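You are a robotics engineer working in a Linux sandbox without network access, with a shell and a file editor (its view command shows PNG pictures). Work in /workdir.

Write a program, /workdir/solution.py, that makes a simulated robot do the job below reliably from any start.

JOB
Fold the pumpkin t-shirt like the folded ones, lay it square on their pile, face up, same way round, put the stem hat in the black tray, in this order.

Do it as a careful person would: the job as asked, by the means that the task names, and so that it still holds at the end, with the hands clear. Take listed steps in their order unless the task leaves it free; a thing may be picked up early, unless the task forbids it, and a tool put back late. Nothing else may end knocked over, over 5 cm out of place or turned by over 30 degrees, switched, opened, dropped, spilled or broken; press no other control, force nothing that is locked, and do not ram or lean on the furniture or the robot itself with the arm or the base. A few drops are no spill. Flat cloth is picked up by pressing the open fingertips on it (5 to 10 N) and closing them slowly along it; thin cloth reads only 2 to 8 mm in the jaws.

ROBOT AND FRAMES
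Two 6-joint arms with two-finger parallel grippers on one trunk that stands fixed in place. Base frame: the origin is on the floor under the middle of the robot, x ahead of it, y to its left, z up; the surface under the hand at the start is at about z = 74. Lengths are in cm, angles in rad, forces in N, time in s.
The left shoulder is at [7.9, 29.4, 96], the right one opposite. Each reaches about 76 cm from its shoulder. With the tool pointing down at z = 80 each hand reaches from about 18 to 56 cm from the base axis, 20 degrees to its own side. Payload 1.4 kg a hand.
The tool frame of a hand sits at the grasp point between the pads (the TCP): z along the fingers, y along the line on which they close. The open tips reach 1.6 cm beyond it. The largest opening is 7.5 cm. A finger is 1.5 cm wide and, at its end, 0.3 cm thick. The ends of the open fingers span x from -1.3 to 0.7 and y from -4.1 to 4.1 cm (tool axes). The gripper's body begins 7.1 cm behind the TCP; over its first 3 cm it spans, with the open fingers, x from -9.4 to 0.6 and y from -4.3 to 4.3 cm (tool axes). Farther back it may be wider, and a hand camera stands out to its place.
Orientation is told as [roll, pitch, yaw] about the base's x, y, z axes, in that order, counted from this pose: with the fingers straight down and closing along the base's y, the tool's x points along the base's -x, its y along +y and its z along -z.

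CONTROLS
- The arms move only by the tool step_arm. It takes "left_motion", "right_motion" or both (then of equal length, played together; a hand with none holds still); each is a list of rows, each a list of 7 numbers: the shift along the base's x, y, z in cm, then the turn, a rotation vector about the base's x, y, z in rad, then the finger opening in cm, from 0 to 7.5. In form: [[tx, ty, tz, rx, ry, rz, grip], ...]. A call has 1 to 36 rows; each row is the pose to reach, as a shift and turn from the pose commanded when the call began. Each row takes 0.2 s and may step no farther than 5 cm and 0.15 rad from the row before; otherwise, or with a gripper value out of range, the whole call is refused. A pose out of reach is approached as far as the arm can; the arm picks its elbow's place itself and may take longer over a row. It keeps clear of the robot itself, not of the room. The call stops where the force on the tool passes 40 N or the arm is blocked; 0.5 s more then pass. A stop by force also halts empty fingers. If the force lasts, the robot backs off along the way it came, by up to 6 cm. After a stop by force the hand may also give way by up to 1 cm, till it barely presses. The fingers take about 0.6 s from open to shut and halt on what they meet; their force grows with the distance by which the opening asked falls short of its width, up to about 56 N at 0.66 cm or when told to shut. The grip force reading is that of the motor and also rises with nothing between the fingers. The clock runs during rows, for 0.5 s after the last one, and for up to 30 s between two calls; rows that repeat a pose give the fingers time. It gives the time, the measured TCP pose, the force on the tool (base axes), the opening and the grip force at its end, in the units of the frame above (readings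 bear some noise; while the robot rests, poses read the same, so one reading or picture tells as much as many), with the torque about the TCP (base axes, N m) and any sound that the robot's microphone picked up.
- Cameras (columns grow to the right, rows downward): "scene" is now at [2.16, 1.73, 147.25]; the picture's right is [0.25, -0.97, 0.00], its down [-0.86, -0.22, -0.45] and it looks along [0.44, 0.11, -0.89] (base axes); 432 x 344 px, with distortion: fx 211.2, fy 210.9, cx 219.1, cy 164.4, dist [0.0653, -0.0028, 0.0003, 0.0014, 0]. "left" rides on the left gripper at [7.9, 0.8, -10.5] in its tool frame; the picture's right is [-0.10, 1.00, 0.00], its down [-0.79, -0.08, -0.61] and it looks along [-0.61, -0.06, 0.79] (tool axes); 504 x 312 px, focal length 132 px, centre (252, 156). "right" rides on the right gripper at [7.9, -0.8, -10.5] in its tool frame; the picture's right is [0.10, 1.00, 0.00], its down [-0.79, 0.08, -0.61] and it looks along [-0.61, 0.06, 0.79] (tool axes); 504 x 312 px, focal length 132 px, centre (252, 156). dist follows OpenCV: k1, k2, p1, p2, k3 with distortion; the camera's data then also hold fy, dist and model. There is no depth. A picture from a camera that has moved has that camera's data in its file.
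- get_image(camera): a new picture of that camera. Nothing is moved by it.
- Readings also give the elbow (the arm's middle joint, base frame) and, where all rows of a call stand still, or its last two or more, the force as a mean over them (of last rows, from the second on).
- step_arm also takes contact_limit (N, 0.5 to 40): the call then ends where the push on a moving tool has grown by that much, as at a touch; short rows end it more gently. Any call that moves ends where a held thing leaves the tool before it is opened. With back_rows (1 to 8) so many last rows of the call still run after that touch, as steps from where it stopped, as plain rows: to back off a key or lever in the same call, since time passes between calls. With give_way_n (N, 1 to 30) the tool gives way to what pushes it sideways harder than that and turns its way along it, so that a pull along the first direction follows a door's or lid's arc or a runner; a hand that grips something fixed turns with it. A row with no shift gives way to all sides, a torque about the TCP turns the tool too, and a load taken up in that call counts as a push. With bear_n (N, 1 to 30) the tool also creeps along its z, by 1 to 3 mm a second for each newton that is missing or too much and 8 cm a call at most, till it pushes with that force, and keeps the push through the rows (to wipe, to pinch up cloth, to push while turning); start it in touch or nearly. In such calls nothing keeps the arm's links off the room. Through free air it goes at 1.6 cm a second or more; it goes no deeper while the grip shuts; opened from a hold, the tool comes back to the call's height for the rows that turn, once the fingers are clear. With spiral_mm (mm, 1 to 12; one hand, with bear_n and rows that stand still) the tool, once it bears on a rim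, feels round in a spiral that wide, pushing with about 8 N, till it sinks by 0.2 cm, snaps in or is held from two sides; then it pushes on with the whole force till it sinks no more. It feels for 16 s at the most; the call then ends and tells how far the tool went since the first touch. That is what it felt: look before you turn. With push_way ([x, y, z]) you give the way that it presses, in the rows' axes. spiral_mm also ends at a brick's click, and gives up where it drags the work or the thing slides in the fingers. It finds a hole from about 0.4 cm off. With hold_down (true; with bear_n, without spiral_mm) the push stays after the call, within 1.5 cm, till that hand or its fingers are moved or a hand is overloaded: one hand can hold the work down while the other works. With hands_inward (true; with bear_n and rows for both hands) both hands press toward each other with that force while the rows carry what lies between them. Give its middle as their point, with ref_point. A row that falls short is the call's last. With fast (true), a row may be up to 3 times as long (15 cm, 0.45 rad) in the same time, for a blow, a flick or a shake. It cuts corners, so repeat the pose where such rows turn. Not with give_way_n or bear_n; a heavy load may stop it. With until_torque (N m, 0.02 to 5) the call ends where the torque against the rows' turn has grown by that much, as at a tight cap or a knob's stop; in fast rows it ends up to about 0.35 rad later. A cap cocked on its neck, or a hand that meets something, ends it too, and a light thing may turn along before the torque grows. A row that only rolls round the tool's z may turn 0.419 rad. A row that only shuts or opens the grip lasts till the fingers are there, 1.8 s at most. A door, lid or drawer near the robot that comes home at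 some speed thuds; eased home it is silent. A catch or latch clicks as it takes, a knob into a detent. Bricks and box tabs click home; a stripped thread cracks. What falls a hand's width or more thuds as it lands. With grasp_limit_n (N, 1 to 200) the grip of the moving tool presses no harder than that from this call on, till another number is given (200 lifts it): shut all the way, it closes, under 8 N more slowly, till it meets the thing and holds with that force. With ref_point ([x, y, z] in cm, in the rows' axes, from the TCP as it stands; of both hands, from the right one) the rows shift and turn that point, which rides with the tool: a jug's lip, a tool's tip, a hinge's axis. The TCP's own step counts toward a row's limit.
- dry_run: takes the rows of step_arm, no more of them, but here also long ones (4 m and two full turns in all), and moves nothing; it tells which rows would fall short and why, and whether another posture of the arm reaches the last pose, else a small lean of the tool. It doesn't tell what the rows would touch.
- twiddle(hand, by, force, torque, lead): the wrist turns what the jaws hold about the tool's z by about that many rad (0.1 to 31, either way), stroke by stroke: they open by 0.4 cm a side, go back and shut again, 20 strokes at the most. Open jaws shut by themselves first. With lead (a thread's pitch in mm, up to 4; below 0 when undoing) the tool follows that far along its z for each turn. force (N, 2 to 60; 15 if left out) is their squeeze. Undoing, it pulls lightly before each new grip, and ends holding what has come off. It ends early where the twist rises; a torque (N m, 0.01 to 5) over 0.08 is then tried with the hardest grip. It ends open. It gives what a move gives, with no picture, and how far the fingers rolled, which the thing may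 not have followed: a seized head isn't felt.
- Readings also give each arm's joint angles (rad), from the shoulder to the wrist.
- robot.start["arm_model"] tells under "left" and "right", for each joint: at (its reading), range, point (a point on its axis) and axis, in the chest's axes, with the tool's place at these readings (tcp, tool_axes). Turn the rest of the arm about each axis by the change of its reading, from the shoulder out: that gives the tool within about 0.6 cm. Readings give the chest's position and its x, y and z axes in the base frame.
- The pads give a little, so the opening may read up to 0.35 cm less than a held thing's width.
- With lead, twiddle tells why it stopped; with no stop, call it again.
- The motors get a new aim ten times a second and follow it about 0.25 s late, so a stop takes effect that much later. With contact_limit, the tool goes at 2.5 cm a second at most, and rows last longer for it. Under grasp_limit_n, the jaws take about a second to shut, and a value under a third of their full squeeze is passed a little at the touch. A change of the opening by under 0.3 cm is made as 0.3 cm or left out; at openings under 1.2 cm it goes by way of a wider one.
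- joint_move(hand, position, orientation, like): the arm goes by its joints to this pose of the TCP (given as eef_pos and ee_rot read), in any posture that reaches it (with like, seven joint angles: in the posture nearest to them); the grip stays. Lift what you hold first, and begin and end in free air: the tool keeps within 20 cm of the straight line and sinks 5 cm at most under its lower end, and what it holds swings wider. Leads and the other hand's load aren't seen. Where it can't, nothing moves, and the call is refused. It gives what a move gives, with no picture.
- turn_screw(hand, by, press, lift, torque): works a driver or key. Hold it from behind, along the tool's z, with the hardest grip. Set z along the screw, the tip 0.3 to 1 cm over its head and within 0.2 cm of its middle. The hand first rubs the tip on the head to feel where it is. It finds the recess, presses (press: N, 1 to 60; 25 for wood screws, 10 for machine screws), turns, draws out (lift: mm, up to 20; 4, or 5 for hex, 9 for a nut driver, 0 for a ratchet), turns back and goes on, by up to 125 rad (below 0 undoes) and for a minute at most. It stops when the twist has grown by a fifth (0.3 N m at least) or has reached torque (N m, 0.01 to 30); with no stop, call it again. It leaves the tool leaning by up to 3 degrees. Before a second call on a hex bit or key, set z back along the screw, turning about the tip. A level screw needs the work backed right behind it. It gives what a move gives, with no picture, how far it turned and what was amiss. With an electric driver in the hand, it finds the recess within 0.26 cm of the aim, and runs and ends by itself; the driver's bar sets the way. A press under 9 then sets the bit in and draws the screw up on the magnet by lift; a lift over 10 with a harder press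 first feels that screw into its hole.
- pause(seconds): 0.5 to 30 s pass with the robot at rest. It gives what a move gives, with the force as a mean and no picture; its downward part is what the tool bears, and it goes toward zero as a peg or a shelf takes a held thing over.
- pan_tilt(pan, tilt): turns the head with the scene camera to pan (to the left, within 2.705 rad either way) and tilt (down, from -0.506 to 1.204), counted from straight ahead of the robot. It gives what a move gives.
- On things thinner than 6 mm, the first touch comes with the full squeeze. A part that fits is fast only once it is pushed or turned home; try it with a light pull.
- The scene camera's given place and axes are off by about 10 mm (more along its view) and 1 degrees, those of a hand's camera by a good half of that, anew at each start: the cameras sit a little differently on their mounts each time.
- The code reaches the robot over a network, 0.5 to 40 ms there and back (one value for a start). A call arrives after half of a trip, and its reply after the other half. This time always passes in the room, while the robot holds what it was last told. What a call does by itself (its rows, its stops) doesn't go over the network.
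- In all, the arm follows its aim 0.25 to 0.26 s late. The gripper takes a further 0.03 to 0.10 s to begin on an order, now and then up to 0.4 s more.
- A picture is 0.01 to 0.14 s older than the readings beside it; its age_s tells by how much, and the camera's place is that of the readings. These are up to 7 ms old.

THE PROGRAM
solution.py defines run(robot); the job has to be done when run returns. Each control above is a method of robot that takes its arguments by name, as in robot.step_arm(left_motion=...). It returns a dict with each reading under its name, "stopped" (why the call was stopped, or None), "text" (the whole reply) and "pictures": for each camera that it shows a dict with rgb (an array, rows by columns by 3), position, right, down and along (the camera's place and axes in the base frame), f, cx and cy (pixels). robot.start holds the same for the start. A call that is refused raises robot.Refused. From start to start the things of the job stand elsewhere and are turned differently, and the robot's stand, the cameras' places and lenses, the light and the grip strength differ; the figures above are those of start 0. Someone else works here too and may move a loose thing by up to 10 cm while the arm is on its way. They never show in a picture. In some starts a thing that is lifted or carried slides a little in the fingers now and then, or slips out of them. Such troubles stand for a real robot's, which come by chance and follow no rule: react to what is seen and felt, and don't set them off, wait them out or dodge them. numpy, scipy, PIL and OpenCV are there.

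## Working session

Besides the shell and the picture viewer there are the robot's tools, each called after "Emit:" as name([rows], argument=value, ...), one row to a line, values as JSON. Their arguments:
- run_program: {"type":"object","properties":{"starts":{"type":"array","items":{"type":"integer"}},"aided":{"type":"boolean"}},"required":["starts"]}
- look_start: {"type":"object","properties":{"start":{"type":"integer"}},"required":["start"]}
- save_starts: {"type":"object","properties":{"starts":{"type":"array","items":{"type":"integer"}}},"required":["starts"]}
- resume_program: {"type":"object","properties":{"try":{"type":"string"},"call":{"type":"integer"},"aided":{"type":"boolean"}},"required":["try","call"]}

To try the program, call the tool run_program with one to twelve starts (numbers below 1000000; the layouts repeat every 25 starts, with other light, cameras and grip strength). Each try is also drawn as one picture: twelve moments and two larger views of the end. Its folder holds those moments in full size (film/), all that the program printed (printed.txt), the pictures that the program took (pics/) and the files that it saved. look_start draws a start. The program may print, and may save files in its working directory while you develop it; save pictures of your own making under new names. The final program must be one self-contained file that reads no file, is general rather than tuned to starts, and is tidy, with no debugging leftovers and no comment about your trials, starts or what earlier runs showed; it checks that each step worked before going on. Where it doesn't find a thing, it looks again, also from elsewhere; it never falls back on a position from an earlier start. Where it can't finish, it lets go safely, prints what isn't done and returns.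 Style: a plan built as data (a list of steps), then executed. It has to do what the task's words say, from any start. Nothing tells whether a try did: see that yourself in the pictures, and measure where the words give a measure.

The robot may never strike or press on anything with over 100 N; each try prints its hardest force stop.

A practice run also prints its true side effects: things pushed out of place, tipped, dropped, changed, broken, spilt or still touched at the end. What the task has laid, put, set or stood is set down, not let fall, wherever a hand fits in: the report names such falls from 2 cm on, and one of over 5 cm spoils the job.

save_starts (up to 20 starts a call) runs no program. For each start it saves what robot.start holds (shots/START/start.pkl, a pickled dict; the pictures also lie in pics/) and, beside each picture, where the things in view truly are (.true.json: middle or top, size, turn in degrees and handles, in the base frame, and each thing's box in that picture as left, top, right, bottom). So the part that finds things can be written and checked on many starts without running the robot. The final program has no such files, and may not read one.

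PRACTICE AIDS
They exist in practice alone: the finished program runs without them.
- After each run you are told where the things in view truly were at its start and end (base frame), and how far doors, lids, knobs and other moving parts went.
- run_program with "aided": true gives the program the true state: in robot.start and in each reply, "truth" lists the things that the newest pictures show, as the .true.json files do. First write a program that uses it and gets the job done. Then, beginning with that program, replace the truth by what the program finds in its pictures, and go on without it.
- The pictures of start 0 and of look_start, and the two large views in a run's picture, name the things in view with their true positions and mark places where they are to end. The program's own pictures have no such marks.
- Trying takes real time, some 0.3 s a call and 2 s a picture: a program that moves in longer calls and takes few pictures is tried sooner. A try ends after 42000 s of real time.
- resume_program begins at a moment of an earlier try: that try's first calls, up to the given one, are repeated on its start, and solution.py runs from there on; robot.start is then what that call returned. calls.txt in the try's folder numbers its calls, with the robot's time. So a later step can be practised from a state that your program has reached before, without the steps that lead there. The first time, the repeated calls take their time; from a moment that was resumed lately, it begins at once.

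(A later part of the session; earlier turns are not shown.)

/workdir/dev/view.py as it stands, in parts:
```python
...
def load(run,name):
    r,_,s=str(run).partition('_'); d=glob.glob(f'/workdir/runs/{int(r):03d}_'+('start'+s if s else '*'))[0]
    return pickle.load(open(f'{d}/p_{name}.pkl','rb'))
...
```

View /workdir/v/o.png

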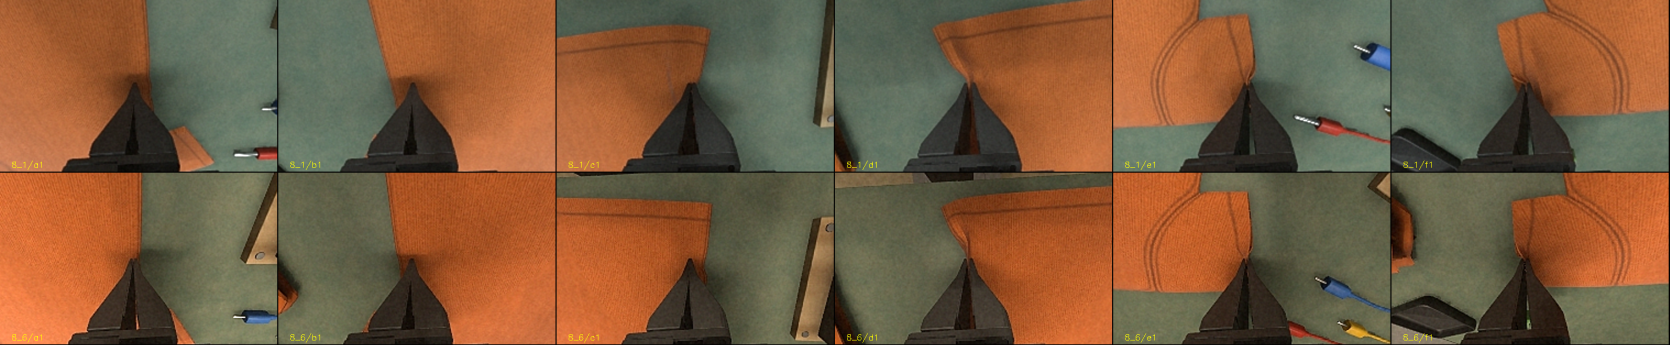

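```bash
cd /workdir; ls; ls dev; cat dev/lib1.py
```

```text
dev
pics
runs
shots
solution.py
start0
v
e1.py
e2.py
e3.py
e4.py
e5.py
kin.py
lg.sh
lib0.py
lib1.py
log.txt
mv.py
t.py
view.py
import numpy as np, cv2, pickle, time, re
from scipy.spatial.transform import Rotation as Rot
R0=np.diag([-1.,1,-1])
HANDS=('left','right')
TIP=np.array([0,0,1.6])
LOG=open('log.txt','w')
def log(*a): print(*a,file=LOG,flush=True)
def A(x): return np.array(x,float)
def rot(v): return Rot.from_rotvec(A(v)).as_matrix()
def ori(yaw=0,lean=(0,0)):
    "yaw in degrees; lean: the way the body leans (x,y), its length in degrees"
    return rot(np.radians([-lean[1],lean[0],0]))@rot([0,0,np.radians(yaw)])@R0
def dirv(deg): return A([np.cos(np.radians(deg)),np.sin(np.radians(deg)),0])
UP=A([0,0,1])
class Short(Exception): pass
class Bot:
    "all poses are of the finger tips"
    def __init__(s,robot):
        s.r=robot; s.last=robot.start
        s.grip={h:min(7.5,s.last[h+'_opening']) if s.last[h+'_finger_force']<3 else 0. for h in HANDS}
        s.cmd={h:s.pose(h) for h in HANDS}
    def pose(s,h):
        R=Rot.from_euler('xyz',s.last[h+'_ee_rot']).as_matrix()@R0
        return A(s.last[h+'_eef_pos'])+R@TIP,R
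    def note(s,tag,hands):
        l=s.last
        log(f"[{l['time_s']:.1f}] {tag}",'STOP:'+str(l['stopped'])[:90] if l['stopped'] else '')
        for h in hands: log('    ',h[0],np.round(s.pose(h)[0],2),np.round(np.degrees(l[h+'_ee_rot']),1),'F',l[h+'_force'],'o',l[h+'_opening'],l[h+'_finger_force'],'cmd',np.round(s.cmd[h][0],2))
        for line in l['text'].split('\n'):
            if not re.match(r'(time_s|left_|right_|chest|head|stopped|(left|right) joints allow)',line): log('    !!',line[:200])
    def motion(s,paths):
        m={}
        for h,path in paths.items():
            p0,Q0=s.cmd[h]
            m[h+'_motion']=[[*map(float,p-Q@TIP-p0+Q0@TIP),*map(float,Rot.from_matrix(Q@Q0.T).as_rotvec()),float(g)] for p,Q,g in path]
        return m
    def rows(s,paths,tag='',**kw):
        n=len(next(iter(paths.values())))
        for a in range(0,n,36):
            part={h:p[a:a+36] for h,p in paths.items()}
            s.last=s.r.step_arm(**s.motion(part),**kw)
            short='out of reach' in s.last['text']
            for h,path in part.items():
                p,Q,g=path[-1]; s.grip[h]=g
                if short or s.last['stopped']: s.cmd[h]=s.pose(h)
                elif 'bear_n' in kw: s.cmd[h]=(A([*p[:2],s.pose(h)[0][2]]),Q)
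                else: s.cmd[h]=(p,Q)
            s.note(tag,part)
            if short and not kw.get('bear_n'): raise Short(tag)
            if s.last['stopped']: break
        return s.last
    def path(s,way,step=4.,turn=.13):
        cur={h:(*s.cmd[h],s.grip[h]) for h in way}; paths={h:[] for h in way}
        for i in range(max(len(w) for w in way.values())):
            nxt={h:tuple(c if v is None else (A(v) if k<2 else v) for k,(v,c) in enumerate(zip(w[min(i,len(w)-1)],cur[h]))) for h,w in way.items()}
            rv={h:Rot.from_matrix(nxt[h][1]@cur[h][1].T).as_rotvec() for h in way}
            n=max(1,*[int(np.ceil(max(np.linalg.norm(nxt[h][0]-cur[h][0])/step,np.linalg.norm(rv[h])/turn))) for h in way])
            for h in way:
                for f in np.arange(1,n+1)/n:
                    paths[h].append((cur[h][0]+(nxt[h][0]-cur[h][0])*f,rot(rv[h]*f)@cur[h][1],cur[h][2]+(nxt[h][2]-cur[h][2])*f))
            cur=nxt
        return paths
    def go(s,tag,way,step=4.,turn=.13,**kw): return s.rows(s.path(way,step,turn),tag,**kw)
    def dry(s,way):
        t=s.r.dry_run(**s.motion(way))['text']; return t
    def pic(s,cam,name):
        r=s.r.get_image(camera=cam); p=r['pictures'][cam]
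        pickle.dump((p,{k:v for k,v in r.items() if k!='pictures'},{k:v for k,v in s.last.items() if k!='pictures'}),open(f'p_{name}.pkl','wb'))
        for t in r.get('truth',[]) or []:
            if t.get('name')=='pumpkin t-shirt': s.shirt=t; log('  pic',name,[c for c in t['own_corners']],t['neck'],'top',t['top_z'],t['lies_open'])
        return r
    def settle(s,goal):
        s.go('settle',{h:[(s.cmd[h][0]+(A(t)-s.pose(h)[0])*.9,None,None)] for h,t in goal.items()})
    def pinch(s,spec,force=6,n=5):
        "spec: hand -> shift while closing"
        s.rows({h:[(*s.cmd[h],s.grip[h])]*6 for h in spec},'press',bear_n=force,push_way=[0,0,-1])
        paths={}
        for h,sh in spec.items():
            p,R=s.cmd[h]; g=s.grip[h]
            paths[h]=[(p+A(sh)*min(1,k/n),R,g*(1-min(1,k/n))) for k in range(1,n+3)]
        s.rows(paths,'pinch',bear_n=force,push_way=[0,0,-1])
PARK={'left':[([24,50,98],ori(45,(-12,-12)),4)],'right':[([24,-45,98],ori(-30,(-12,10)),4)]}
def truth(r,name): return [x for x in r['truth'] if x['name']==name][0]
class Frame:
    "u from the hem toward the collar, v to the shirt's left"
    def __init__(s,o,deg): s.o=A([o[0],o[1],74]); s.deg=deg; s.u=dirv(deg); s.v=dirv(deg+90)
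    def __call__(s,u,v,z=0): return s.o+u*s.u+v*s.v+z*UP
def fit_frame(sh,use=(0,1,2,3,4)):
    M=A([[0,-15.05],[0,15.05],[30.6,23],[30.6,-23],[38.5,0]])[list(use)]; P=A(sh['own_corners']+[sh['neck']])[list(use),:2]
    m=(M-M.mean(0))@[1,1j]; p=(P-P.mean(0))@[1,1j]; a=np.angle((p*m.conj()).sum())
    o=P.mean(0)@[1,1j]-M.mean(0)@[1,1j]*np.exp(1j*a)
    return Frame([o.real,o.imag],np.degrees(a))
def centred(c,deg): return Frame(A([c[0],c[1],0])-19*dirv(deg),deg)
def slide(b,S,T,hold,n=14,z=1.0,tag='slide'):
    "hold: hand -> (u,v); rigid motion from frame S to frame T"
    way={h:[] for h in hold}; start={h:b.cmd[h][1] for h in hold}
    for f in np.arange(0,n+1)/n:
        F=centred(S(19,0)*(1-f)+T(19,0)*f,S.deg*(1-f)+T.deg*f)
        for h,(u,v) in hold.items(): way[h].append((F(u,v,z),rot([0,0,np.radians(F.deg-S.deg)])@start[h],0))
    b.go(tag,way)
def let_go(b,hands,op=3.5,up=8,away=(0,0,0)):
    b.go('open',{h:[(None,None,op),(None,None,op),(b.cmd[h][0]+UP*up+away,None,op)] for h in hands},step=3)
SHOULDER={'left':A([6,30,96]),'right':A([6,-30,96])}
def joints(h,tip,R):
    "-> slack of reach in cm, wrist pitch, wrist swing, wrist roll (rad)"
    w=A(tip)-R@TIP+R@A([-4.24,0,-16.75])-SHOULDER[h]
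    r=A([w[0],w[1],0]); rho=np.linalg.norm(r); r/=rho; t=np.cross(UP,r)
    z=R[:,2]; swing=np.arcsin(z@t); d=z-(z@t)*t; d/=np.linalg.norm(d)
    p=A([rho-2,w[2]])-7.35*A([d@r,d[2]]); L=np.linalg.norm(p); a,c=26.4,25.2
    fore=np.arctan2(p[1],p[0])-np.arccos(np.clip((L*L+c*c-a*a)/(2*L*c),-1,1))
    pitch=fore-np.arctan2(d[2],d@r)
    n=np.cross(t,d); roll=np.arctan2(-R[:,0]@np.cross(n,z)*-1,-R[:,0]@n*-1)
    return a+c-L,pitch,swing,roll
def reaching(h,tip,yaw,toward=None,least=0,slack=1.2):
    "least lean (toward the shoulder, or along the given way) that reaches"
    d=(SHOULDER[h]-tip)[:2] if toward is None else A(toward)[:2]; d=d/np.linalg.norm(d)
    for l in np.arange(least,75,1.):
        R=ori(yaw,d*l); j=joints(h,tip,R)
        if j[0]>slack and j[1]<1.48: return R
    raise Short('unreachable %s %s'%(h,tip))
def unit(v): v=A(v); return v/np.linalg.norm(v)
def heading(v): return np.degrees(np.arctan2(v[1],v[0]))
def resync(b,h): b.cmd[h]=b.pose(h)
def edge_pinch(b,h,edge,inward,R,d,name,out=1.2,force=5):
    "edge: point on the cloth's edge; the inner finger goes d inside it, the outer one `out` outside"
    op=d+out; c=edge+inward*(d-out)/2
    b.go('over',{h:[(c+UP*10-R[:,2]*2,R,op),(c+UP*1.6,R,op)]})
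    b.settle({h:c+UP*1.2})
    b.rows({h:[(*b.cmd[h],op)]*6},'press',bear_n=force,push_way=[0,0,-1])
    b.pic(h,name+'0')
    p=b.cmd[h][0]; n=5
    b.rows({h:[(p+inward*op/2*min(1,k/n),R,op*(1-min(1,k/n))) for k in range(1,n+3)]},'pinch',bear_n=force,push_way=[0,0,-1])
    z=b.pose(h)[0][2]
    b.go('ease',{h:[(b.cmd[h][0]+UP*2+inward*.3,None,0)]*2})
    resync(b,h); b.pic(h,name+'1')
    return z
def arc(b,h,end,R1,height,name,n=10):
    p0,Ra=b.cmd[h]; rv=Rot.from_matrix(R1@Ra.T).as_rotvec(); way=[]
    for t in np.linspace(0,np.pi,n+1)[1:]:
        f=(1-np.cos(t))/2; way.append((p0+(end-p0)*f+UP*height*np.sin(t),rot(rv*t/np.pi)@Ra,0))
    b.go('arc',{h:way+[way[-1]]},step=2)
    b.pic(h,name+'2')
def mirror(p,a,c):
    e=unit(c-a); r=p-a; return a+2*(r@e)*e-r
def look(b,name):
    b.go('park',{h:[(b.cmd[h][0]*[1,1,0]+UP*max(88,b.cmd[h][0][2])+[2,0,0],None,None)]+PARK[h] for h in HANDS},step=4.8,turn=.145)
    for h in HANDS: resync(b,h)
    b.pic('scene',name)
from scipy.optimize import least_squares
def project(p,P):
    d=np.asarray(P,float)-p['position']; z=d@p['along']; x=d@p['right']/z; y=d@p['down']/z
    if 'dist' in p:
        k1,k2,p1,p2,k3=p['dist']; r=x*x+y*y; s=1+k1*r+k2*r*r+k3*r**3
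        x,y=x*s+2*p1*x*y+p2*(r+2*x*x),y*s+p1*(r+2*y*y)+2*p2*x*y
    return np.where(z>0,p['cx']+p['f']*x,-9),np.where(z>0,p['cy']+p.get('fy',p['f'])*y,-9)
def sample(p,P):
    u,v=project(p,P)
    return cv2.remap(p['rgb'].astype('f4'),np.atleast_2d(u).astype('f4'),np.atleast_2d(v).astype('f4'),cv2.INTER_LINEAR)
def redness(im): return (im[...,0]-im[...,1])/(im.sum(-1)+12)
def mount_error(p,tip,R,g):
    apex=[tip+R@A([.45,s*(g/2+.15),0]) for s in (-1,1)]; seen=[]
    for a in apex:
        u,v=(int(x) for x in project(p,a))
        w=cv2.resize(p['rgb'][v-18:v+20,u-17:u+18].max(2).astype('f4'),None,fx=4,fy=4,interpolation=cv2.INTER_CUBIC)
        dark=np.percentile(w[-16:],8); bright=np.percentile(w[:24],20)
        if bright<1.7*dark: return None
        n,lab=cv2.connectedComponents((w<(dark+bright)/2).astype('u1'))
        k=np.bincount(lab[-1][lab[-1]>0]).argmax(); r,c=np.nonzero(lab==k)
        if r.min()<8: return None
        seen.append([u-17+(c[r<r.min()+6].mean()+.5)/4-.5,v-18+(r.min()+2.5)/4-.5])
    fit=least_squares(lambda t:(np.stack(project({**p,'position':p['position']+R@t},A(apex)),1)-seen).ravel(),np.zeros(3))
    return fit.x if np.abs(fit.fun).max()<1.5 else None
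def hand_pic(b,h,name):
    p=b.pic(h,name)['pictures'][h]; tip,R=b.pose(h)
    if not hasattr(b,'mount'): b.mount={}
    if b.mount.get(h) is None: b.mount[h]=mount_error(p,tip,R,b.last[h+'_opening']); log('  !! mount',h,b.mount[h])
    return {**p,'position':p['position']+R@b.mount[h]}
def edge_offset(p,tip,inward,z=74.4,span=(-.3,1.)):
    "how far the cloth's edge lies outward of the tool's middle"
    along=np.cross(UP,inward); along*=np.sign(along@(p['position']-tip))
    a=np.linspace(*span,8); t=np.arange(-2.3,2.3,.04); base=A([tip[0],tip[1],z])
    red=redness(sample(p,base+a[:,None,None]*along-t[None,:,None]*inward))
    level=(np.percentile(red,95)+np.percentile(red,5))/2
    if np.percentile(red,95)<.1: return -3.
    if np.percentile(red,5)>.1: return 3.
    e=t[np.argmax(np.cumsum(red-level,1),1)]
    return np.polyval(np.polyfit(a,e,1),0)
def edge_pinch(b,h,edge,inward,R,d,name,out=1.3,force=5,asym=1.):
    c=edge+inward*(d-out)/2
    if getattr(b,'mount',{}).get(h) is None:
        b.go('high',{h:[(c+UP*8-R[:,2]*2,R,5.5)]}); hand_pic(b,h,name+'m')
        b.go('over',{h:[(c+UP*1.6,R,5.5)]})
    else: b.go('over',{h:[(c+UP*6-R[:,2]*2,R,5.5),(c+UP*1.6,R,5.5)]})
    for k in range(4):
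        tip=b.pose(h)[0]; e=edge_offset(hand_pic(b,h,name+'h'),tip,inward); op=2*(d-e)
        log('  !! edge',round(e,2),'op',round(op,2))
        if op/2-e>.8 and op<5.6 and tip[2]<76.3: break
        b.go('align',{h:[(b.cmd[h][0]-inward*(e-(d-out)/2)+UP*(75.5-tip[2]),R,5.5)]*2})
    b.rows({h:[(*b.cmd[h],op)]*8},'press',bear_n=force,push_way=[0,0,-1])
    e=edge_offset(hand_pic(b,h,name+'0'),b.pose(h)[0],inward,b.pose(h)[0][2],(.5,1.2)); log('  !! depth',round(e+b.last[h+'_opening']/2,2))
    p=b.cmd[h][0]; n=5
    b.rows({h:[(p+inward*(asym*op/2+.15)*min(1,k/n),R,op*(1-min(1,k/n))) for k in range(1,n+2)]},'pinch',bear_n=force,push_way=[0,0,-1])
    z=b.pose(h)[0][2]
    b.go('ease',{h:[(b.cmd[h][0]+UP*2.5+inward*.3,None,0)]*2})
    resync(b,h); b.pic(h,name+'1')
    return z
def look(b,name):
    way={}
    for h in HANDS:
        p,R=b.cmd[h]; q=A([max(p[0],26),p[1],max(86,p[2])]); yaw=heading(-R[:,0]+0) if abs(R[2,0])<.9 else 0
        way[h]=[(q,reaching(h,q,yaw,slack=3,least=10) if p[2]<90 else R,None)]+PARK[h]
    b.go('park',way,step=4.8,turn=.145)
    for h in HANDS: resync(b,h)
    b.pic('scene',name)
```

```bash
cd /workdir/dev; cat e4.py; echo ------; cat e5.py; echo -----; cat mv.py; echo ----; cat view.py; cat lg.sh
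```

```text
def hem_fold(b,S,s,h,d,name,v0=8.):
    edge=S(2.2,s*15.05); inward=-s*S.v
    lean=np.clip((26.5-edge[0])*4.5,0,33)
    R=ori(S.deg,S.u[:2]*lean)
    z=edge_pinch(b,h,edge,inward,R,d,name)
    held=edge+inward*d
    end=mirror(held,S(0,s*v0),S(22.7,s*14.5)); end[2]=z+2.2
    arc(b,h,end,rot(-s*S.u*np.radians(-25))@R,2.5,name)
    b.go('open',{h:[(None,None,3),(b.cmd[h][0]+inward*1.5+UP,None,3),(b.cmd[h][0]+inward*2+UP*8,None,3)]},step=2)
    b.pic(h,name+'3')
def sleeve_fold(b,S,s,h,d,name,tipgrip=False):
    if tipgrip: edge=S(29.3,s*22.4); inward=-s*S.v
    else: edge=S(27,s*21.2); inward=unit(.45*S.u-s*.89*S.v)
    yaw=heading(-s*inward)-90
    R=reaching(h,edge,yaw,toward=-dirv(yaw))
    z=edge_pinch(b,h,edge,inward,R,d,name)
    held=edge+inward*d
    end=mirror(held,S(0,s*8.5),S(38,s*9))+s*S.v*1.5; end[2]=z+3.5
    yaw1=2*S.deg-yaw
    try: R1=reaching(h,end,yaw1,toward=-s*S.v,least=20) if h=='left' and s<0 else reaching(h,end,yaw1)
    except Short: R1=reaching(h,end,yaw1)
    arc(b,h,end,R1,6,name,n=12)
    b.go('open',{h:[(None,None,3.5),(b.cmd[h][0]-s*S.v*1+UP,None,3.5),(b.cmd[h][0]-R1[:,2]*8+UP*2,reaching(h,b.cmd[h][0]-R1[:,2]*8+UP*2,yaw1),3.5)]},step=2)
    b.pic(h,name+'3')
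def main(b,robot):
    robot.pan_tilt(pan=0.15,tilt=1.05)
    sh=truth(robot.start,'pumpkin t-shirt'); S=fit_frame(sh); near=S.o[1]<15
    b.go('park',{'right':PARK['right']})
    hem_fold(b,S,1,'left',2.3 if near else 3.0,'a'); look(b,'A')
    sleeve_fold(b,fit_frame(b.shirt,(0,2,3,4)),1,'left',2.5,'b'); look(b,'B')
    hem_fold(b,fit_frame(b.shirt,(0,3,4)),-1,'right' if near else 'left',1.8 if near else 2.5,'c'); look(b,'C')
    sleeve_fold(b,fit_frame(b.shirt,(3,4)),-1,'right' if near else 'left',2.5,'d',tipgrip=near); look(b,'D')
def run(robot):
    b=Bot(robot)
    try: main(b,robot)
    except Short as e: print('short',e)
------
def main(b,robot):
    sh=truth(robot.start,'pumpkin t-shirt'); S=fit_frame(sh); asym=1. if S.o[1]>24 else 0.
    b.go('park',{'right':PARK['right']})
    for k,(u,s,d) in enumerate([(15,1,1.3),(15,-1,1.7),(6,1,2.1),(6,-1,2.5),(27,1,1.5),(27,-1,1.9)]):
        if k: S=fit_frame(b.shirt)
        if u<20: edge=S(u,s*15.05); inward=-s*S.v
        else: edge=S(27,s*21.2); inward=unit(.45*S.u-s*.89*S.v)
        yaw=heading(-s*inward)-90
        R=ori(yaw,(20,0)) if u<10 else reaching('left',edge,yaw,toward=-dirv(yaw),slack=2)
        log('  !! test',k,u,s,d)
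        edge_pinch(b,'left',edge,inward,R,d,'abcdef'[k],asym=asym)
        p=b.cmd['left'][0]
        b.go('open',{'left':[(p-inward*1.5,None,0),(p-inward*1.5,None,3),(p-inward*3+UP*.5,None,3),(p-inward*3+UP*4-R[:,2],None,3)]},step=2)
        b.pic('left','abcdef'[k]+'3')
def run(robot):
    b=Bot(robot)
    try: main(b,robot)
    except Short as e: print('short',e)
-----
# mv.py cols run/name[:t|:z] ...
from view import *
ims=[]
for n in sys.argv[2:]:
    run,n=n.split('/')
    for m in n.split(','):
        name,*o=m.split(':')
        try: p,r,_=load(run,name)
        except Exception as e: print('missing',run,name); continue
        if o and o[0]=='t':
            im=top(p,z=float(o[1]) if len(o)>1 else 74.3,s=5.4,x=(14,72))
            for t in r.get('truth',[]):
                if t['name']=='pumpkin t-shirt':
                    for c in t['own_corners']+[t['neck']]: cv2.circle(im,(int((52-c[1])*5.4),int((72-c[0])*5.4)),2,(255,0,0),-1)
        elif o and o[0]=='z': im=cv2.resize(p['rgb'][60:216,126:378,::-1],None,fx=2,fy=2,interpolation=cv2.INTER_CUBIC)
        else: im=np.ascontiguousarray(p['rgb'][:,:,::-1])
        im=cv2.convertScaleAbs(im,alpha=1.2)
        cv2.putText(im,run+'/'+name,(20,im.shape[0]-8),0,.5,(0,255,255),1); ims.append(im)
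cv2.imwrite('/workdir/v/o.png',tile(ims,int(sys.argv[1])) if ims else np.zeros((20,20,3),'u1'))
----
import numpy as np, cv2, pickle, sys, glob, os
def project(p,P):
    d=np.asarray(P,float)-p['position']; z=d@p['along']; x=d@p['right']/z; y=d@p['down']/z
    if 'dist' in p:
        k1,k2,p1,p2,k3=p['dist']; r=x*x+y*y; s=1+k1*r+k2*r*r+k3*r**3
        x,y=x*s+2*p1*x*y+p2*(r+2*x*x),y*s+p1*(r+2*y*y)+2*p2*x*y
    u=p['cx']+p['f']*x; v=p['cy']+p.get('fy',p['f'])*y
    return np.where(z>0,u,-1),np.where(z>0,v,-1)
def top(p,z=74.3,x=(12,72),y=(-42,52),s=8,grid=True):
    X,Y=np.meshgrid(np.arange(x[1],x[0],-1/s),np.arange(y[1],y[0],-1/s),indexing='ij')
    u,v=project(p,np.stack([X,Y,np.full_like(X,z)],-1))
    im=cv2.remap(np.ascontiguousarray(p['rgb'][:,:,::-1]),u.astype('f4'),v.astype('f4'),cv2.INTER_CUBIC)
    if grid:
        for a in range(int(np.ceil(x[0]/10))*10,x[1],10):
            cv2.putText(im,str(a),(0,int((x[1]-a)*s)+4),0,.4,(255,255,255),1)
            for b in range(int(np.ceil(y[0]/10))*10,y[1],10):
                cv2.drawMarker(im,(int((y[1]-b)*s),int((x[1]-a)*s)),(255,255,255),0,5)
                cv2.putText(im,str(b),(int((y[1]-b)*s)-8,10),0,.4,(255,255,255),1)
    return im
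def tile(ims,n):
    h=max(i.shape[0] for i in ims); w=max(i.shape[1] for i in ims)
    ims=[cv2.copyMakeBorder(i,0,h-i.shape[0]+2,0,w-i.shape[1]+2,0) for i in ims]
    while len(ims)%n: ims.append(np.zeros_like(ims[0]))
    return np.vstack([np.hstack(ims[i:i+n]) for i in range(0,len(ims),n)])
def load(run,name):
    r,_,s=str(run).partition('_'); d=glob.glob(f'/workdir/runs/{int(r):03d}_'+('start'+s if s else '*'))[0]
    return pickle.load(open(f'{d}/p_{name}.pkl','rb'))
if __name__=='__main__':
    # view.py run cols name[:t] ...   (t: top view)
    run=sys.argv[1]; ims=[]
    for n in sys.argv[3:]:
        name,*o=n.split(':'); p,r,_=load(run,name)
        if o and o[0]=='t':
            im=top(p,z=float(o[1]) if len(o)>1 else 74.3,s=5.4)
            for t in r.get('truth',[]):
                if t['name']=='pumpkin t-shirt':
                    for c in t['own_corners']+[t['neck']]: cv2.circle(im,(int((52-c[1])*5.4),int((72-c[0])*5.4)),2,(255,0,0),-1)
        elif o and o[0]=='z': im=cv2.resize(p['rgb'][60:216,126:378,::-1],None,fx=2,fy=2,interpolation=cv2.INTER_CUBIC)
        else: im=np.ascontiguousarray(p['rgb'][:,:,::-1])
        im=cv2.convertScaleAbs(im,alpha=1.25)
        cv2.putText(im,name,(20,im.shape[0]-8),0,.6,(0,255,255),1); ims.append(im)
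    cv2.imwrite('/workdir/v/o.png',tile(ims,int(sys.argv[2])))
#!/bin/bash
# lg.sh run_start pattern : compact log
f=$(ls -d /workdir/runs/$(printf %03d ${1%_*})_start${1#*_})/log.txt
awk '/^\[/{if(l)print l; l=$0; next}{sub(/^ +/,""); if($1=="pic"||$1=="!!"){if(l)print l; l=""; print "   " $0} else l=l" "$0}END{print l}' $f | tr -s ' ' | grep -E "${2:-.}" | cut -c1-170
```

View /workdir/start0/pics/000_scene.png

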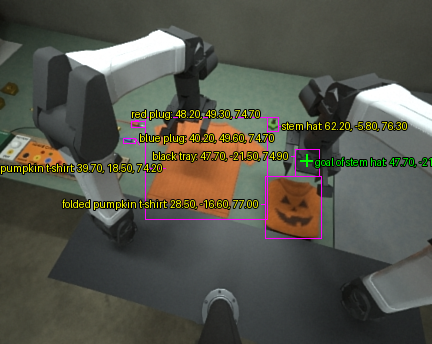

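```bash
cd /workdir; ls runs; ls runs/007*; cat shots/0/pics/*scene.true.json | head -120; cd dev; python3 mv.py 2 7_1/B:t,D:t 7_6/B:t,D:t
```

```text
002_start1
003_start4
004_start11
004_start3
004_start4
004_start8
005_start0
006_start0
006_start7
007_start4
007_start7
008_start1
008_start6
runs/007_start4:
calls.txt
film
film.png
log.txt
p_a0.pkl
p_a1.pkl
p_a2.pkl
p_a3.pkl
pics
printed.txt
solution.py

runs/007_start7:
calls.txt
film
film.png
log.txt
p_A.pkl
p_B.pkl
p_C.pkl
p_D.pkl
p_a0.pkl
p_a1.pkl
p_a2.pkl
p_a3.pkl
p_b0.pkl
p_b1.pkl
p_b2.pkl
p_b3.pkl
p_c0.pkl
p_c1.pkl
p_c2.pkl
p_c3.pkl
p_d0.pkl
p_d1.pkl
p_d2.pkl
p_d3.pkl
pics
printed.txt
solution.py
{"time_s": 0.0, "things": [{"name": "pumpkin t-shirt", "centre": [39.7, 18.5, 74.2], "corners": [[49.8, 41.5, 74.3], [19.2, 33.6, 74.3], [19.2, 3.4, 74.2], [49.8, -4.5, 74.3]], "top_z": 74.8, "own_corners": [[19.2, 3.4, 74.2], [19.2, 33.6, 74.3], [49.8, 41.5, 74.3], [49.8, -4.5, 74.3]], "lies_open": 1.0, "neck": [57.7, 18.5, 74.2], "box": [145, 117, 267, 219]}, {"name": "stem hat", "centre": [62.2, -5.8, 76.3], "size": [4.8, 4.8, 4.6], "yaw": 137.0, "tilt": 0, "foot_top_z": [74.0, 78.6], "box": [267, 117, 278, 131]}, {"name": "tray", "top": [47.7, -21.5, 74.4], "size": [9.4, 9.4], "yaw": -90.0}, {"name": "folded pumpkin t-shirt", "centre": [28.5, -16.6, 77.0], "size": [18.0, 19.9, 2.0], "yaw": -89.0, "tilt": 0, "foot_top_z": [76.0, 78.1], "box": [265, 176, 321, 238]}, {"name": "folded pumpkin t-shirt", "centre": [29.2, -17.2, 75.0], "size": [18.0, 19.9, 2.0], "yaw": -91.0, "tilt": 0, "foot_top_z": [73.7, 76.2]}, {"name": "black tray", "centre": [47.7, -21.5, 74.9], "size": [10.0, 10.0, 1.8], "yaw": -90.0, "tilt": 0, "foot_top_z": [74.0, 75.8], "box": [295, 149, 319, 176]}, {"name": "blue plug", "centre": [40.2, 49.6, 74.7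], "size": [1.4, 1.4, 5.0], "yaw": 90.0, "tilt": 90, "foot_top_z": [74.0, 75.4], "box": [123, 138, 135, 143]}, {"name": "red plug", "centre": [48.2, 49.3, 74.7], "size": [1.4, 1.4, 6.6], "yaw": 90.0, "tilt": 90, "foot_top_z": [74.0, 75.4], "box": [131, 121, 145, 127]}, {"name": "yellow plug", "centre": [44.2, 56.6, 74.7], "size": [1.4, 1.4, 5.0], "yaw": 90.0, "tilt": 90, "foot_top_z": [74.0, 75.4]}]}missing 7_1 B
missing 7_1 D
missing 7_6 B
missing 7_6 D
```

View /workdir/v/o.png

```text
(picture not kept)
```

```bash
cd /workdir/dev; python3 mv.py 2 7_7/A:t,B:t,C:t,D:t
```

```text
(no output)
```

View /workdir/v/o.png

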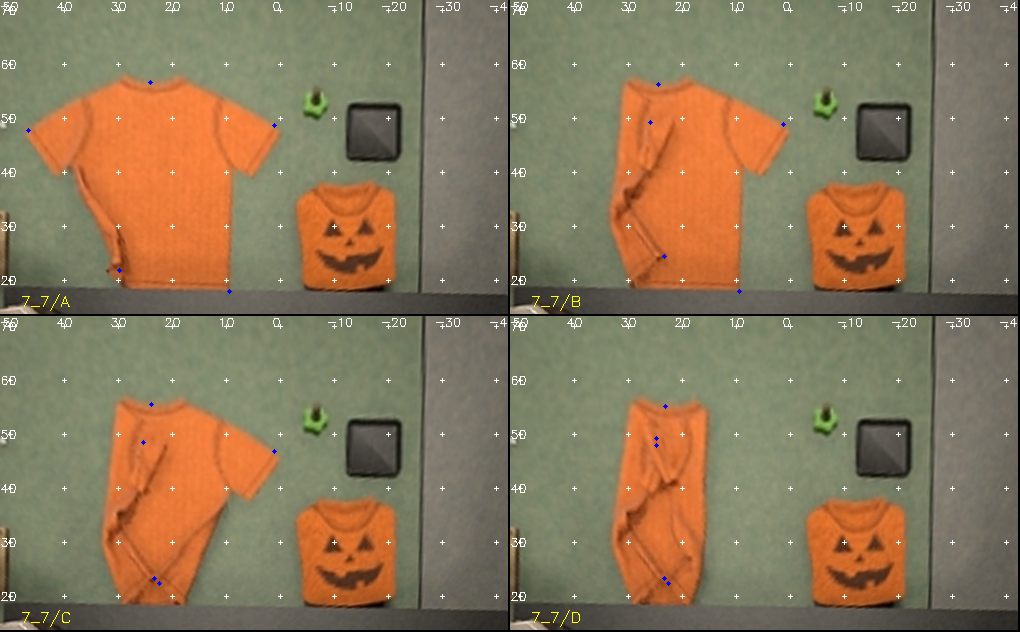

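```bash
cd /workdir/runs; for d in *; do echo $d $(stat -c %y $d/solution.py | cut -c12-19) $(ls -lt --time-style=+%T $d/*.pkl 2>/dev/null| awk '{print $6}' | sed -n '1p;$p' | tr '\n' ' ') $(stat -c %y $d/film.png | cut -c12-19) $(tail -1 $d/calls.txt | cut -c1-60); done; head -20 008_start1/calls.txt
```

```text
002_start1
003_start4 18:45:21 18:47:12 18:45:29 00:00:00 18 18.5 s get_image
004_start11 21:30:39 21:32:01 21:31:05 00:00:00 15 18.2 s get_image
004_start3 21:30:39 21:37:44 21:34:55 00:00:00 15 33.7 s get_image
004_start4 21:30:40 21:33:03 21:31:51 00:00:00 15 14.0 s get_image
004_start8 21:30:41 21:31:47 21:31:08 00:00:00 15 16.2 s get_image
005_start0 21:54:19 21:55:48 21:55:46 00:00:00 6 10.8 s step_arm
006_start0 22:04:03 22:06:06 22:05:36 00:00:00 9 16.4 s get_image
006_start7 22:04:05 00:00:00 1 2.4 s step_arm
007_start4 22:10:05 22:12:19 22:10:44 00:00:00 14 16.1 s step_arm
007_start7 22:09:59 22:19:31 22:10:28 00:00:00 54 68.7 s get_image
008_start1 22:31:42 22:41:21 22:31:50 00:00:00 69 66.8 s get_image
008_start6 22:31:43 22:44:21 22:31:49 00:00:00 77 82.4 s get_image
1 1.7 s step_arm
2 3.6 s step_arm
3 3.6 s get_image
4 4.7 s step_arm
5 4.7 s get_image
6 5.7 s step_arm
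7 5.7 s get_image
8 8.0 s step_arm
9 8.0 s get_image
10 9.7 s step_arm
11 10.6 s step_arm
12 10.6 s get_image
13 12.6 s step_arm
14 12.6 s get_image
15 15.1 s step_arm
16 15.1 s get_image
17 16.0 s step_arm
18 16.0 s get_image
19 18.3 s step_arm
20 18.3 s get_imagestat: cannot statx '002_start1/solution.py': No such file or directory
stat: cannot statx '002_start1/film.png': No such file or directory
tail: cannot open '002_start1/calls.txt' for reading: No such file or directory
```

```bash
cd /workdir/dev; ls ../runs/004_start4; python3 mv.py 3 4_4/$(ls ../runs/004_start4 | grep pkl | sed 's/p_//;s/.pkl//' | tr '\n' ',' | sed 's/,$//')
```

```text
calls.txt
film
film.png
p_g.pkl
p_l1.pkl
p_l3.pkl
p_r0.pkl
p_r1.pkl
p_r2.pkl
p_r3.pkl
pics
printed.txt
solution.py
```

View /workdir/v/o.png

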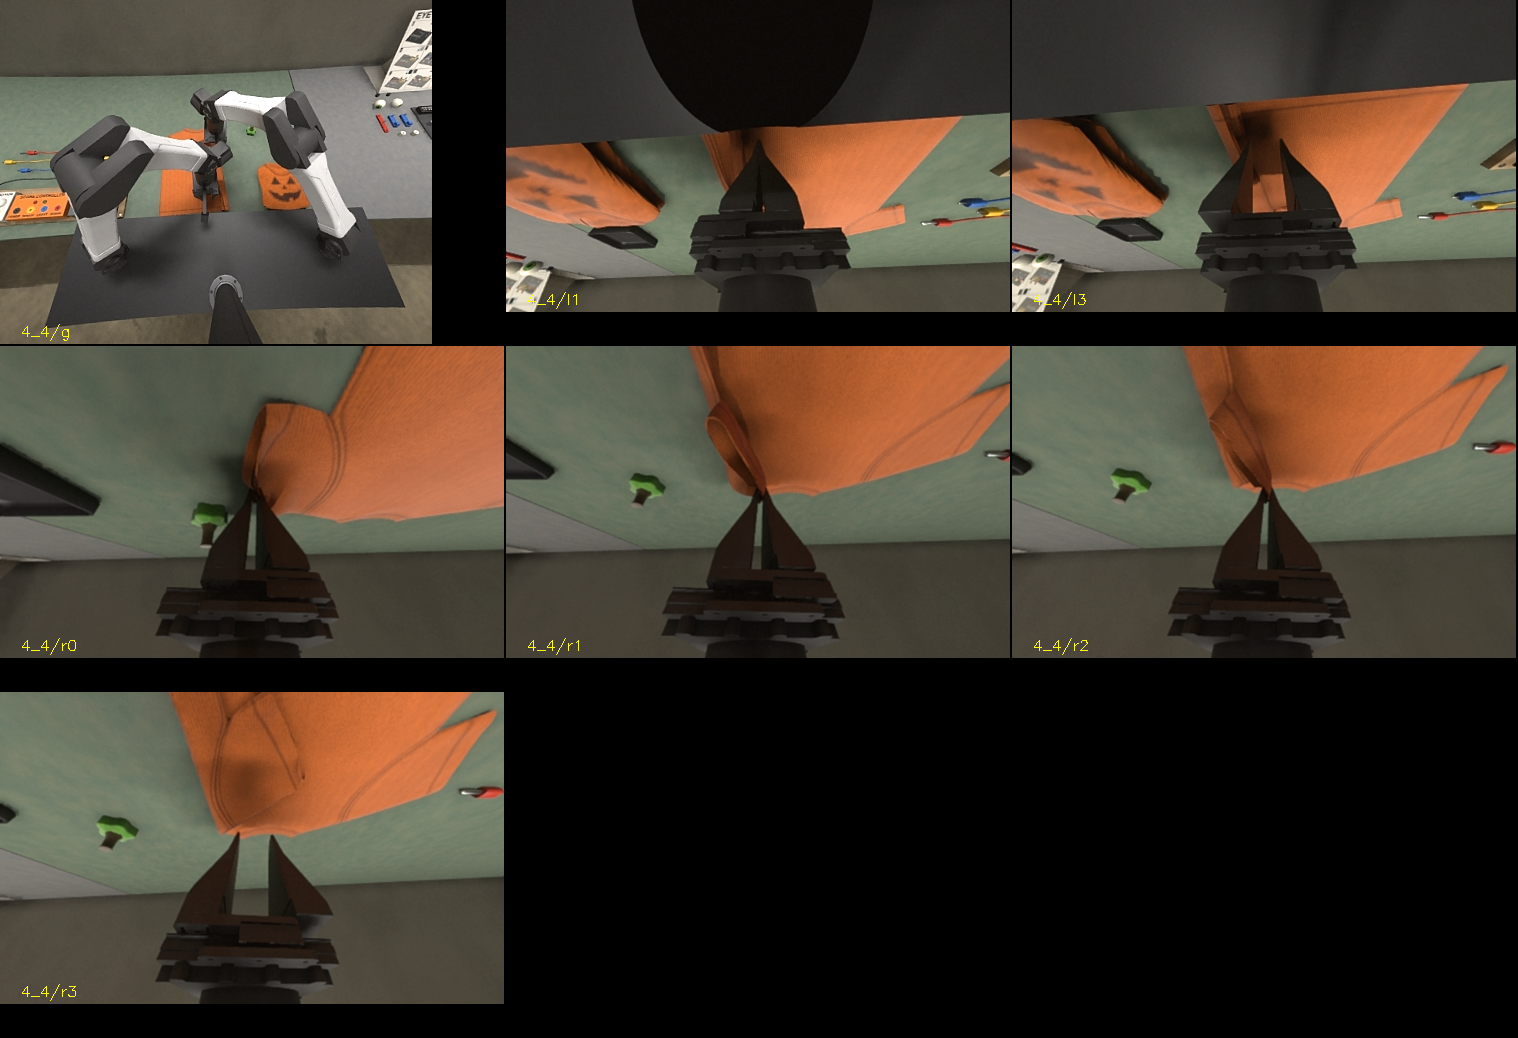

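```bash
cd /workdir; python3 - <<'E'
import json,glob,numpy as np
for s in range(12):
    T=json.load(open(glob.glob(f'shots/{s}/pics/*scene.true.json')[0]))['things']
    sh=[t for t in T if t['name']=='pumpkin t-shirt'][0]; c=np.array(sh['own_corners']); o=c[:2].mean(0); n=np.array(sh['neck'])-o
    p=[t for t in T if t['name'].startswith('folded')][0]; hat=[t for t in T if t['name']=='stem hat']; tr=[t for t in T if t['name']=='black tray']
    print(s,'hem',o[:2].round(1),'yaw',round(np.degrees(np.arctan2(n[1],n[0])),1),'centre',sh['centre'][:2],'pile',p['centre'][:2],p['yaw'],'hat',hat[0]['centre'][:2] if hat else None,'tray',tr[0]['centre'][:2] if tr else None)
E
cat runs/004_start4/solution.py | sed -n '/def run/,$p' | head -60; grep -h "meet" runs/004*/printed.txt | cut -c1-300 | head
```

```text
0 hem [19.2 18.5] yaw 0.0 centre [39.7, 18.5] pile [28.5, -16.6] -89.0 hat [62.2, -5.8] tray [47.7, -21.5]
1 hem [20.6 25.4] yaw -1.0 centre [41.1, 25.0] pile [28.0, -11.1] -90.0 hat [57.7, 2.3] tray [47.7, -16.5]
2 hem [17.5 14.2] yaw 2.5 centre [38.0, 15.1] pile [28.5, -21.6] -89.0 hat [56.0, -11.6] tray [47.7, -26.5]
3 hem [23.1  9. ] yaw 0.7 centre [43.6, 9.3] pile [33.3, -25.8] -90.0 hat [60.7, -19.6] tray [52.7, -31.5]
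4 hem [19.5  9.6] yaw 0.4 centre [40.0, 9.7] pile [28.1, -23.9] -92.0 hat [55.1, -15.7] tray [47.7, -31.5]
5 hem [17.5 19.2] yaw 2.8 centre [38.0, 20.1] pile [27.6, -14.7] -89.0 hat [52.9, -11.2] tray [47.7, -21.5]
6 hem [22.2 20.3] yaw -1.6 centre [42.7, 19.8] pile [33.1, -16.1] -88.0 hat [58.6, -9.2] tray [52.7, -21.5]
7 hem [19.2 23.5] yaw 0.0 centre [39.7, 23.5] pile [28.2, -11.6] -87.0 hat [52.7, -5.8] tray [47.7, -16.5]
8 hem [23.8 13.8] yaw 2.3 centre [44.3, 14.6] pile [33.4, -19.4] -85.0 hat [60.3, -15.6] tray [52.7, -26.5]
9 hem [17.2 24.6] yaw 1.9 centre [37.7, 25.2] pile [28.2, -9.8] -89.0 hat [55.5, 1.6] tray [47.7, -16.5]
10 hem [26.8 15.4] yaw -2.2 centre [47.3, 14.7] pile [32.7, -19.5] -89.0 hat [56.9, -14.4] tray [52.7, -26.5]
11 hem [20.2 10.6] yaw 0.2 centre [40.7, 10.6] pile [32.9, -23.2] -85.0 hat [63.7, -19.2] tray [52.7, -31.5]
def run(robot):
    b=Bot(robot)
    sh=truth(robot.start,'pumpkin t-shirt'); S=shirt_frame(sh)
    var={40.0:'A',43.6:'B',40.7:'C',44.3:'D'}[sh['centre'][0]]; print('variant',var)
    edge={'left':(5.,-15.1),'right':(30.,-22.6)}
    if var in 'AD':
        inside,op=(2.,4.) if var=='A' else (1.,3.)
        yaw={'left':0,'right':0}; off=inside-op/2; shift=[0,op/2,0]; l0=l1=0
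    else:
        inside,op=1.4,3.5; yaw={'left':-90,'right':90}; off=inside; shift=[0,0,0]
        l0,l1=(0,0) if var=='B' else (-20,35)
    ex={'left':0,'right':-15}
    R=lambda h,l: ori(yaw[h],(ex[h],l+(-15 if h=='right' and var!='C' and var!='A' and var!='D' else 0)))
    at=lambda h,z: S(edge[h][0],edge[h][1]+off,z)
    b.go('over',**{h:[W(at(h,14)+[4,0,0],R(h,l0),op),W(at(h,1.5),R(h,l0),op)] for h in edge})
    settle(b,{h:at(h,1.2) for h in edge})
    pinch(b,{h:shift for h in edge})
    b.pic('right','r0')
    way={}
    for h,(u,v) in edge.items():
        d=-9-(v+inside); way[h]=[]
        for t in np.linspace(0,np.pi,13)[1:]:
            way[h].append(W(S(u,-9-d*np.cos(t),.6+.6*d*np.sin(t)+1.2*t/np.pi),R(h,l0+(l1-l0)*t/np.pi),0))
    b.go('fold1',**{h:w[:6] for h,w in way.items()},step=2)
    b.pic('right','r1'); b.pic('left','l1')
    b.go('fold2',**{h:w[6:] for h,w in way.items()},step=2)
    b.pic('right','r2')
    b.go('open',**{h:[(None,None,3)]*3+[(b.cmd[h][0]+[0,1,2],None,3),(b.cmd[h][0]+[2,2,9],None,3)] for h in edge},step=2)
    b.pic('right','r3'); b.pic('left','l3')
    b.go('park',**PARK)
    b.pic('scene','g')
    print(b.last['text'])
left hand out of reach, approached as far as the arm can: row 11 (row 11: the arm would meet the robot's body; short by 0.3 cm and 0.017 rad)
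right hand out of reach, approached as far as the arm can: row 1 (row 1: the arm would meet the other arm; short by 1.6 cm and 0.017 rad)
```

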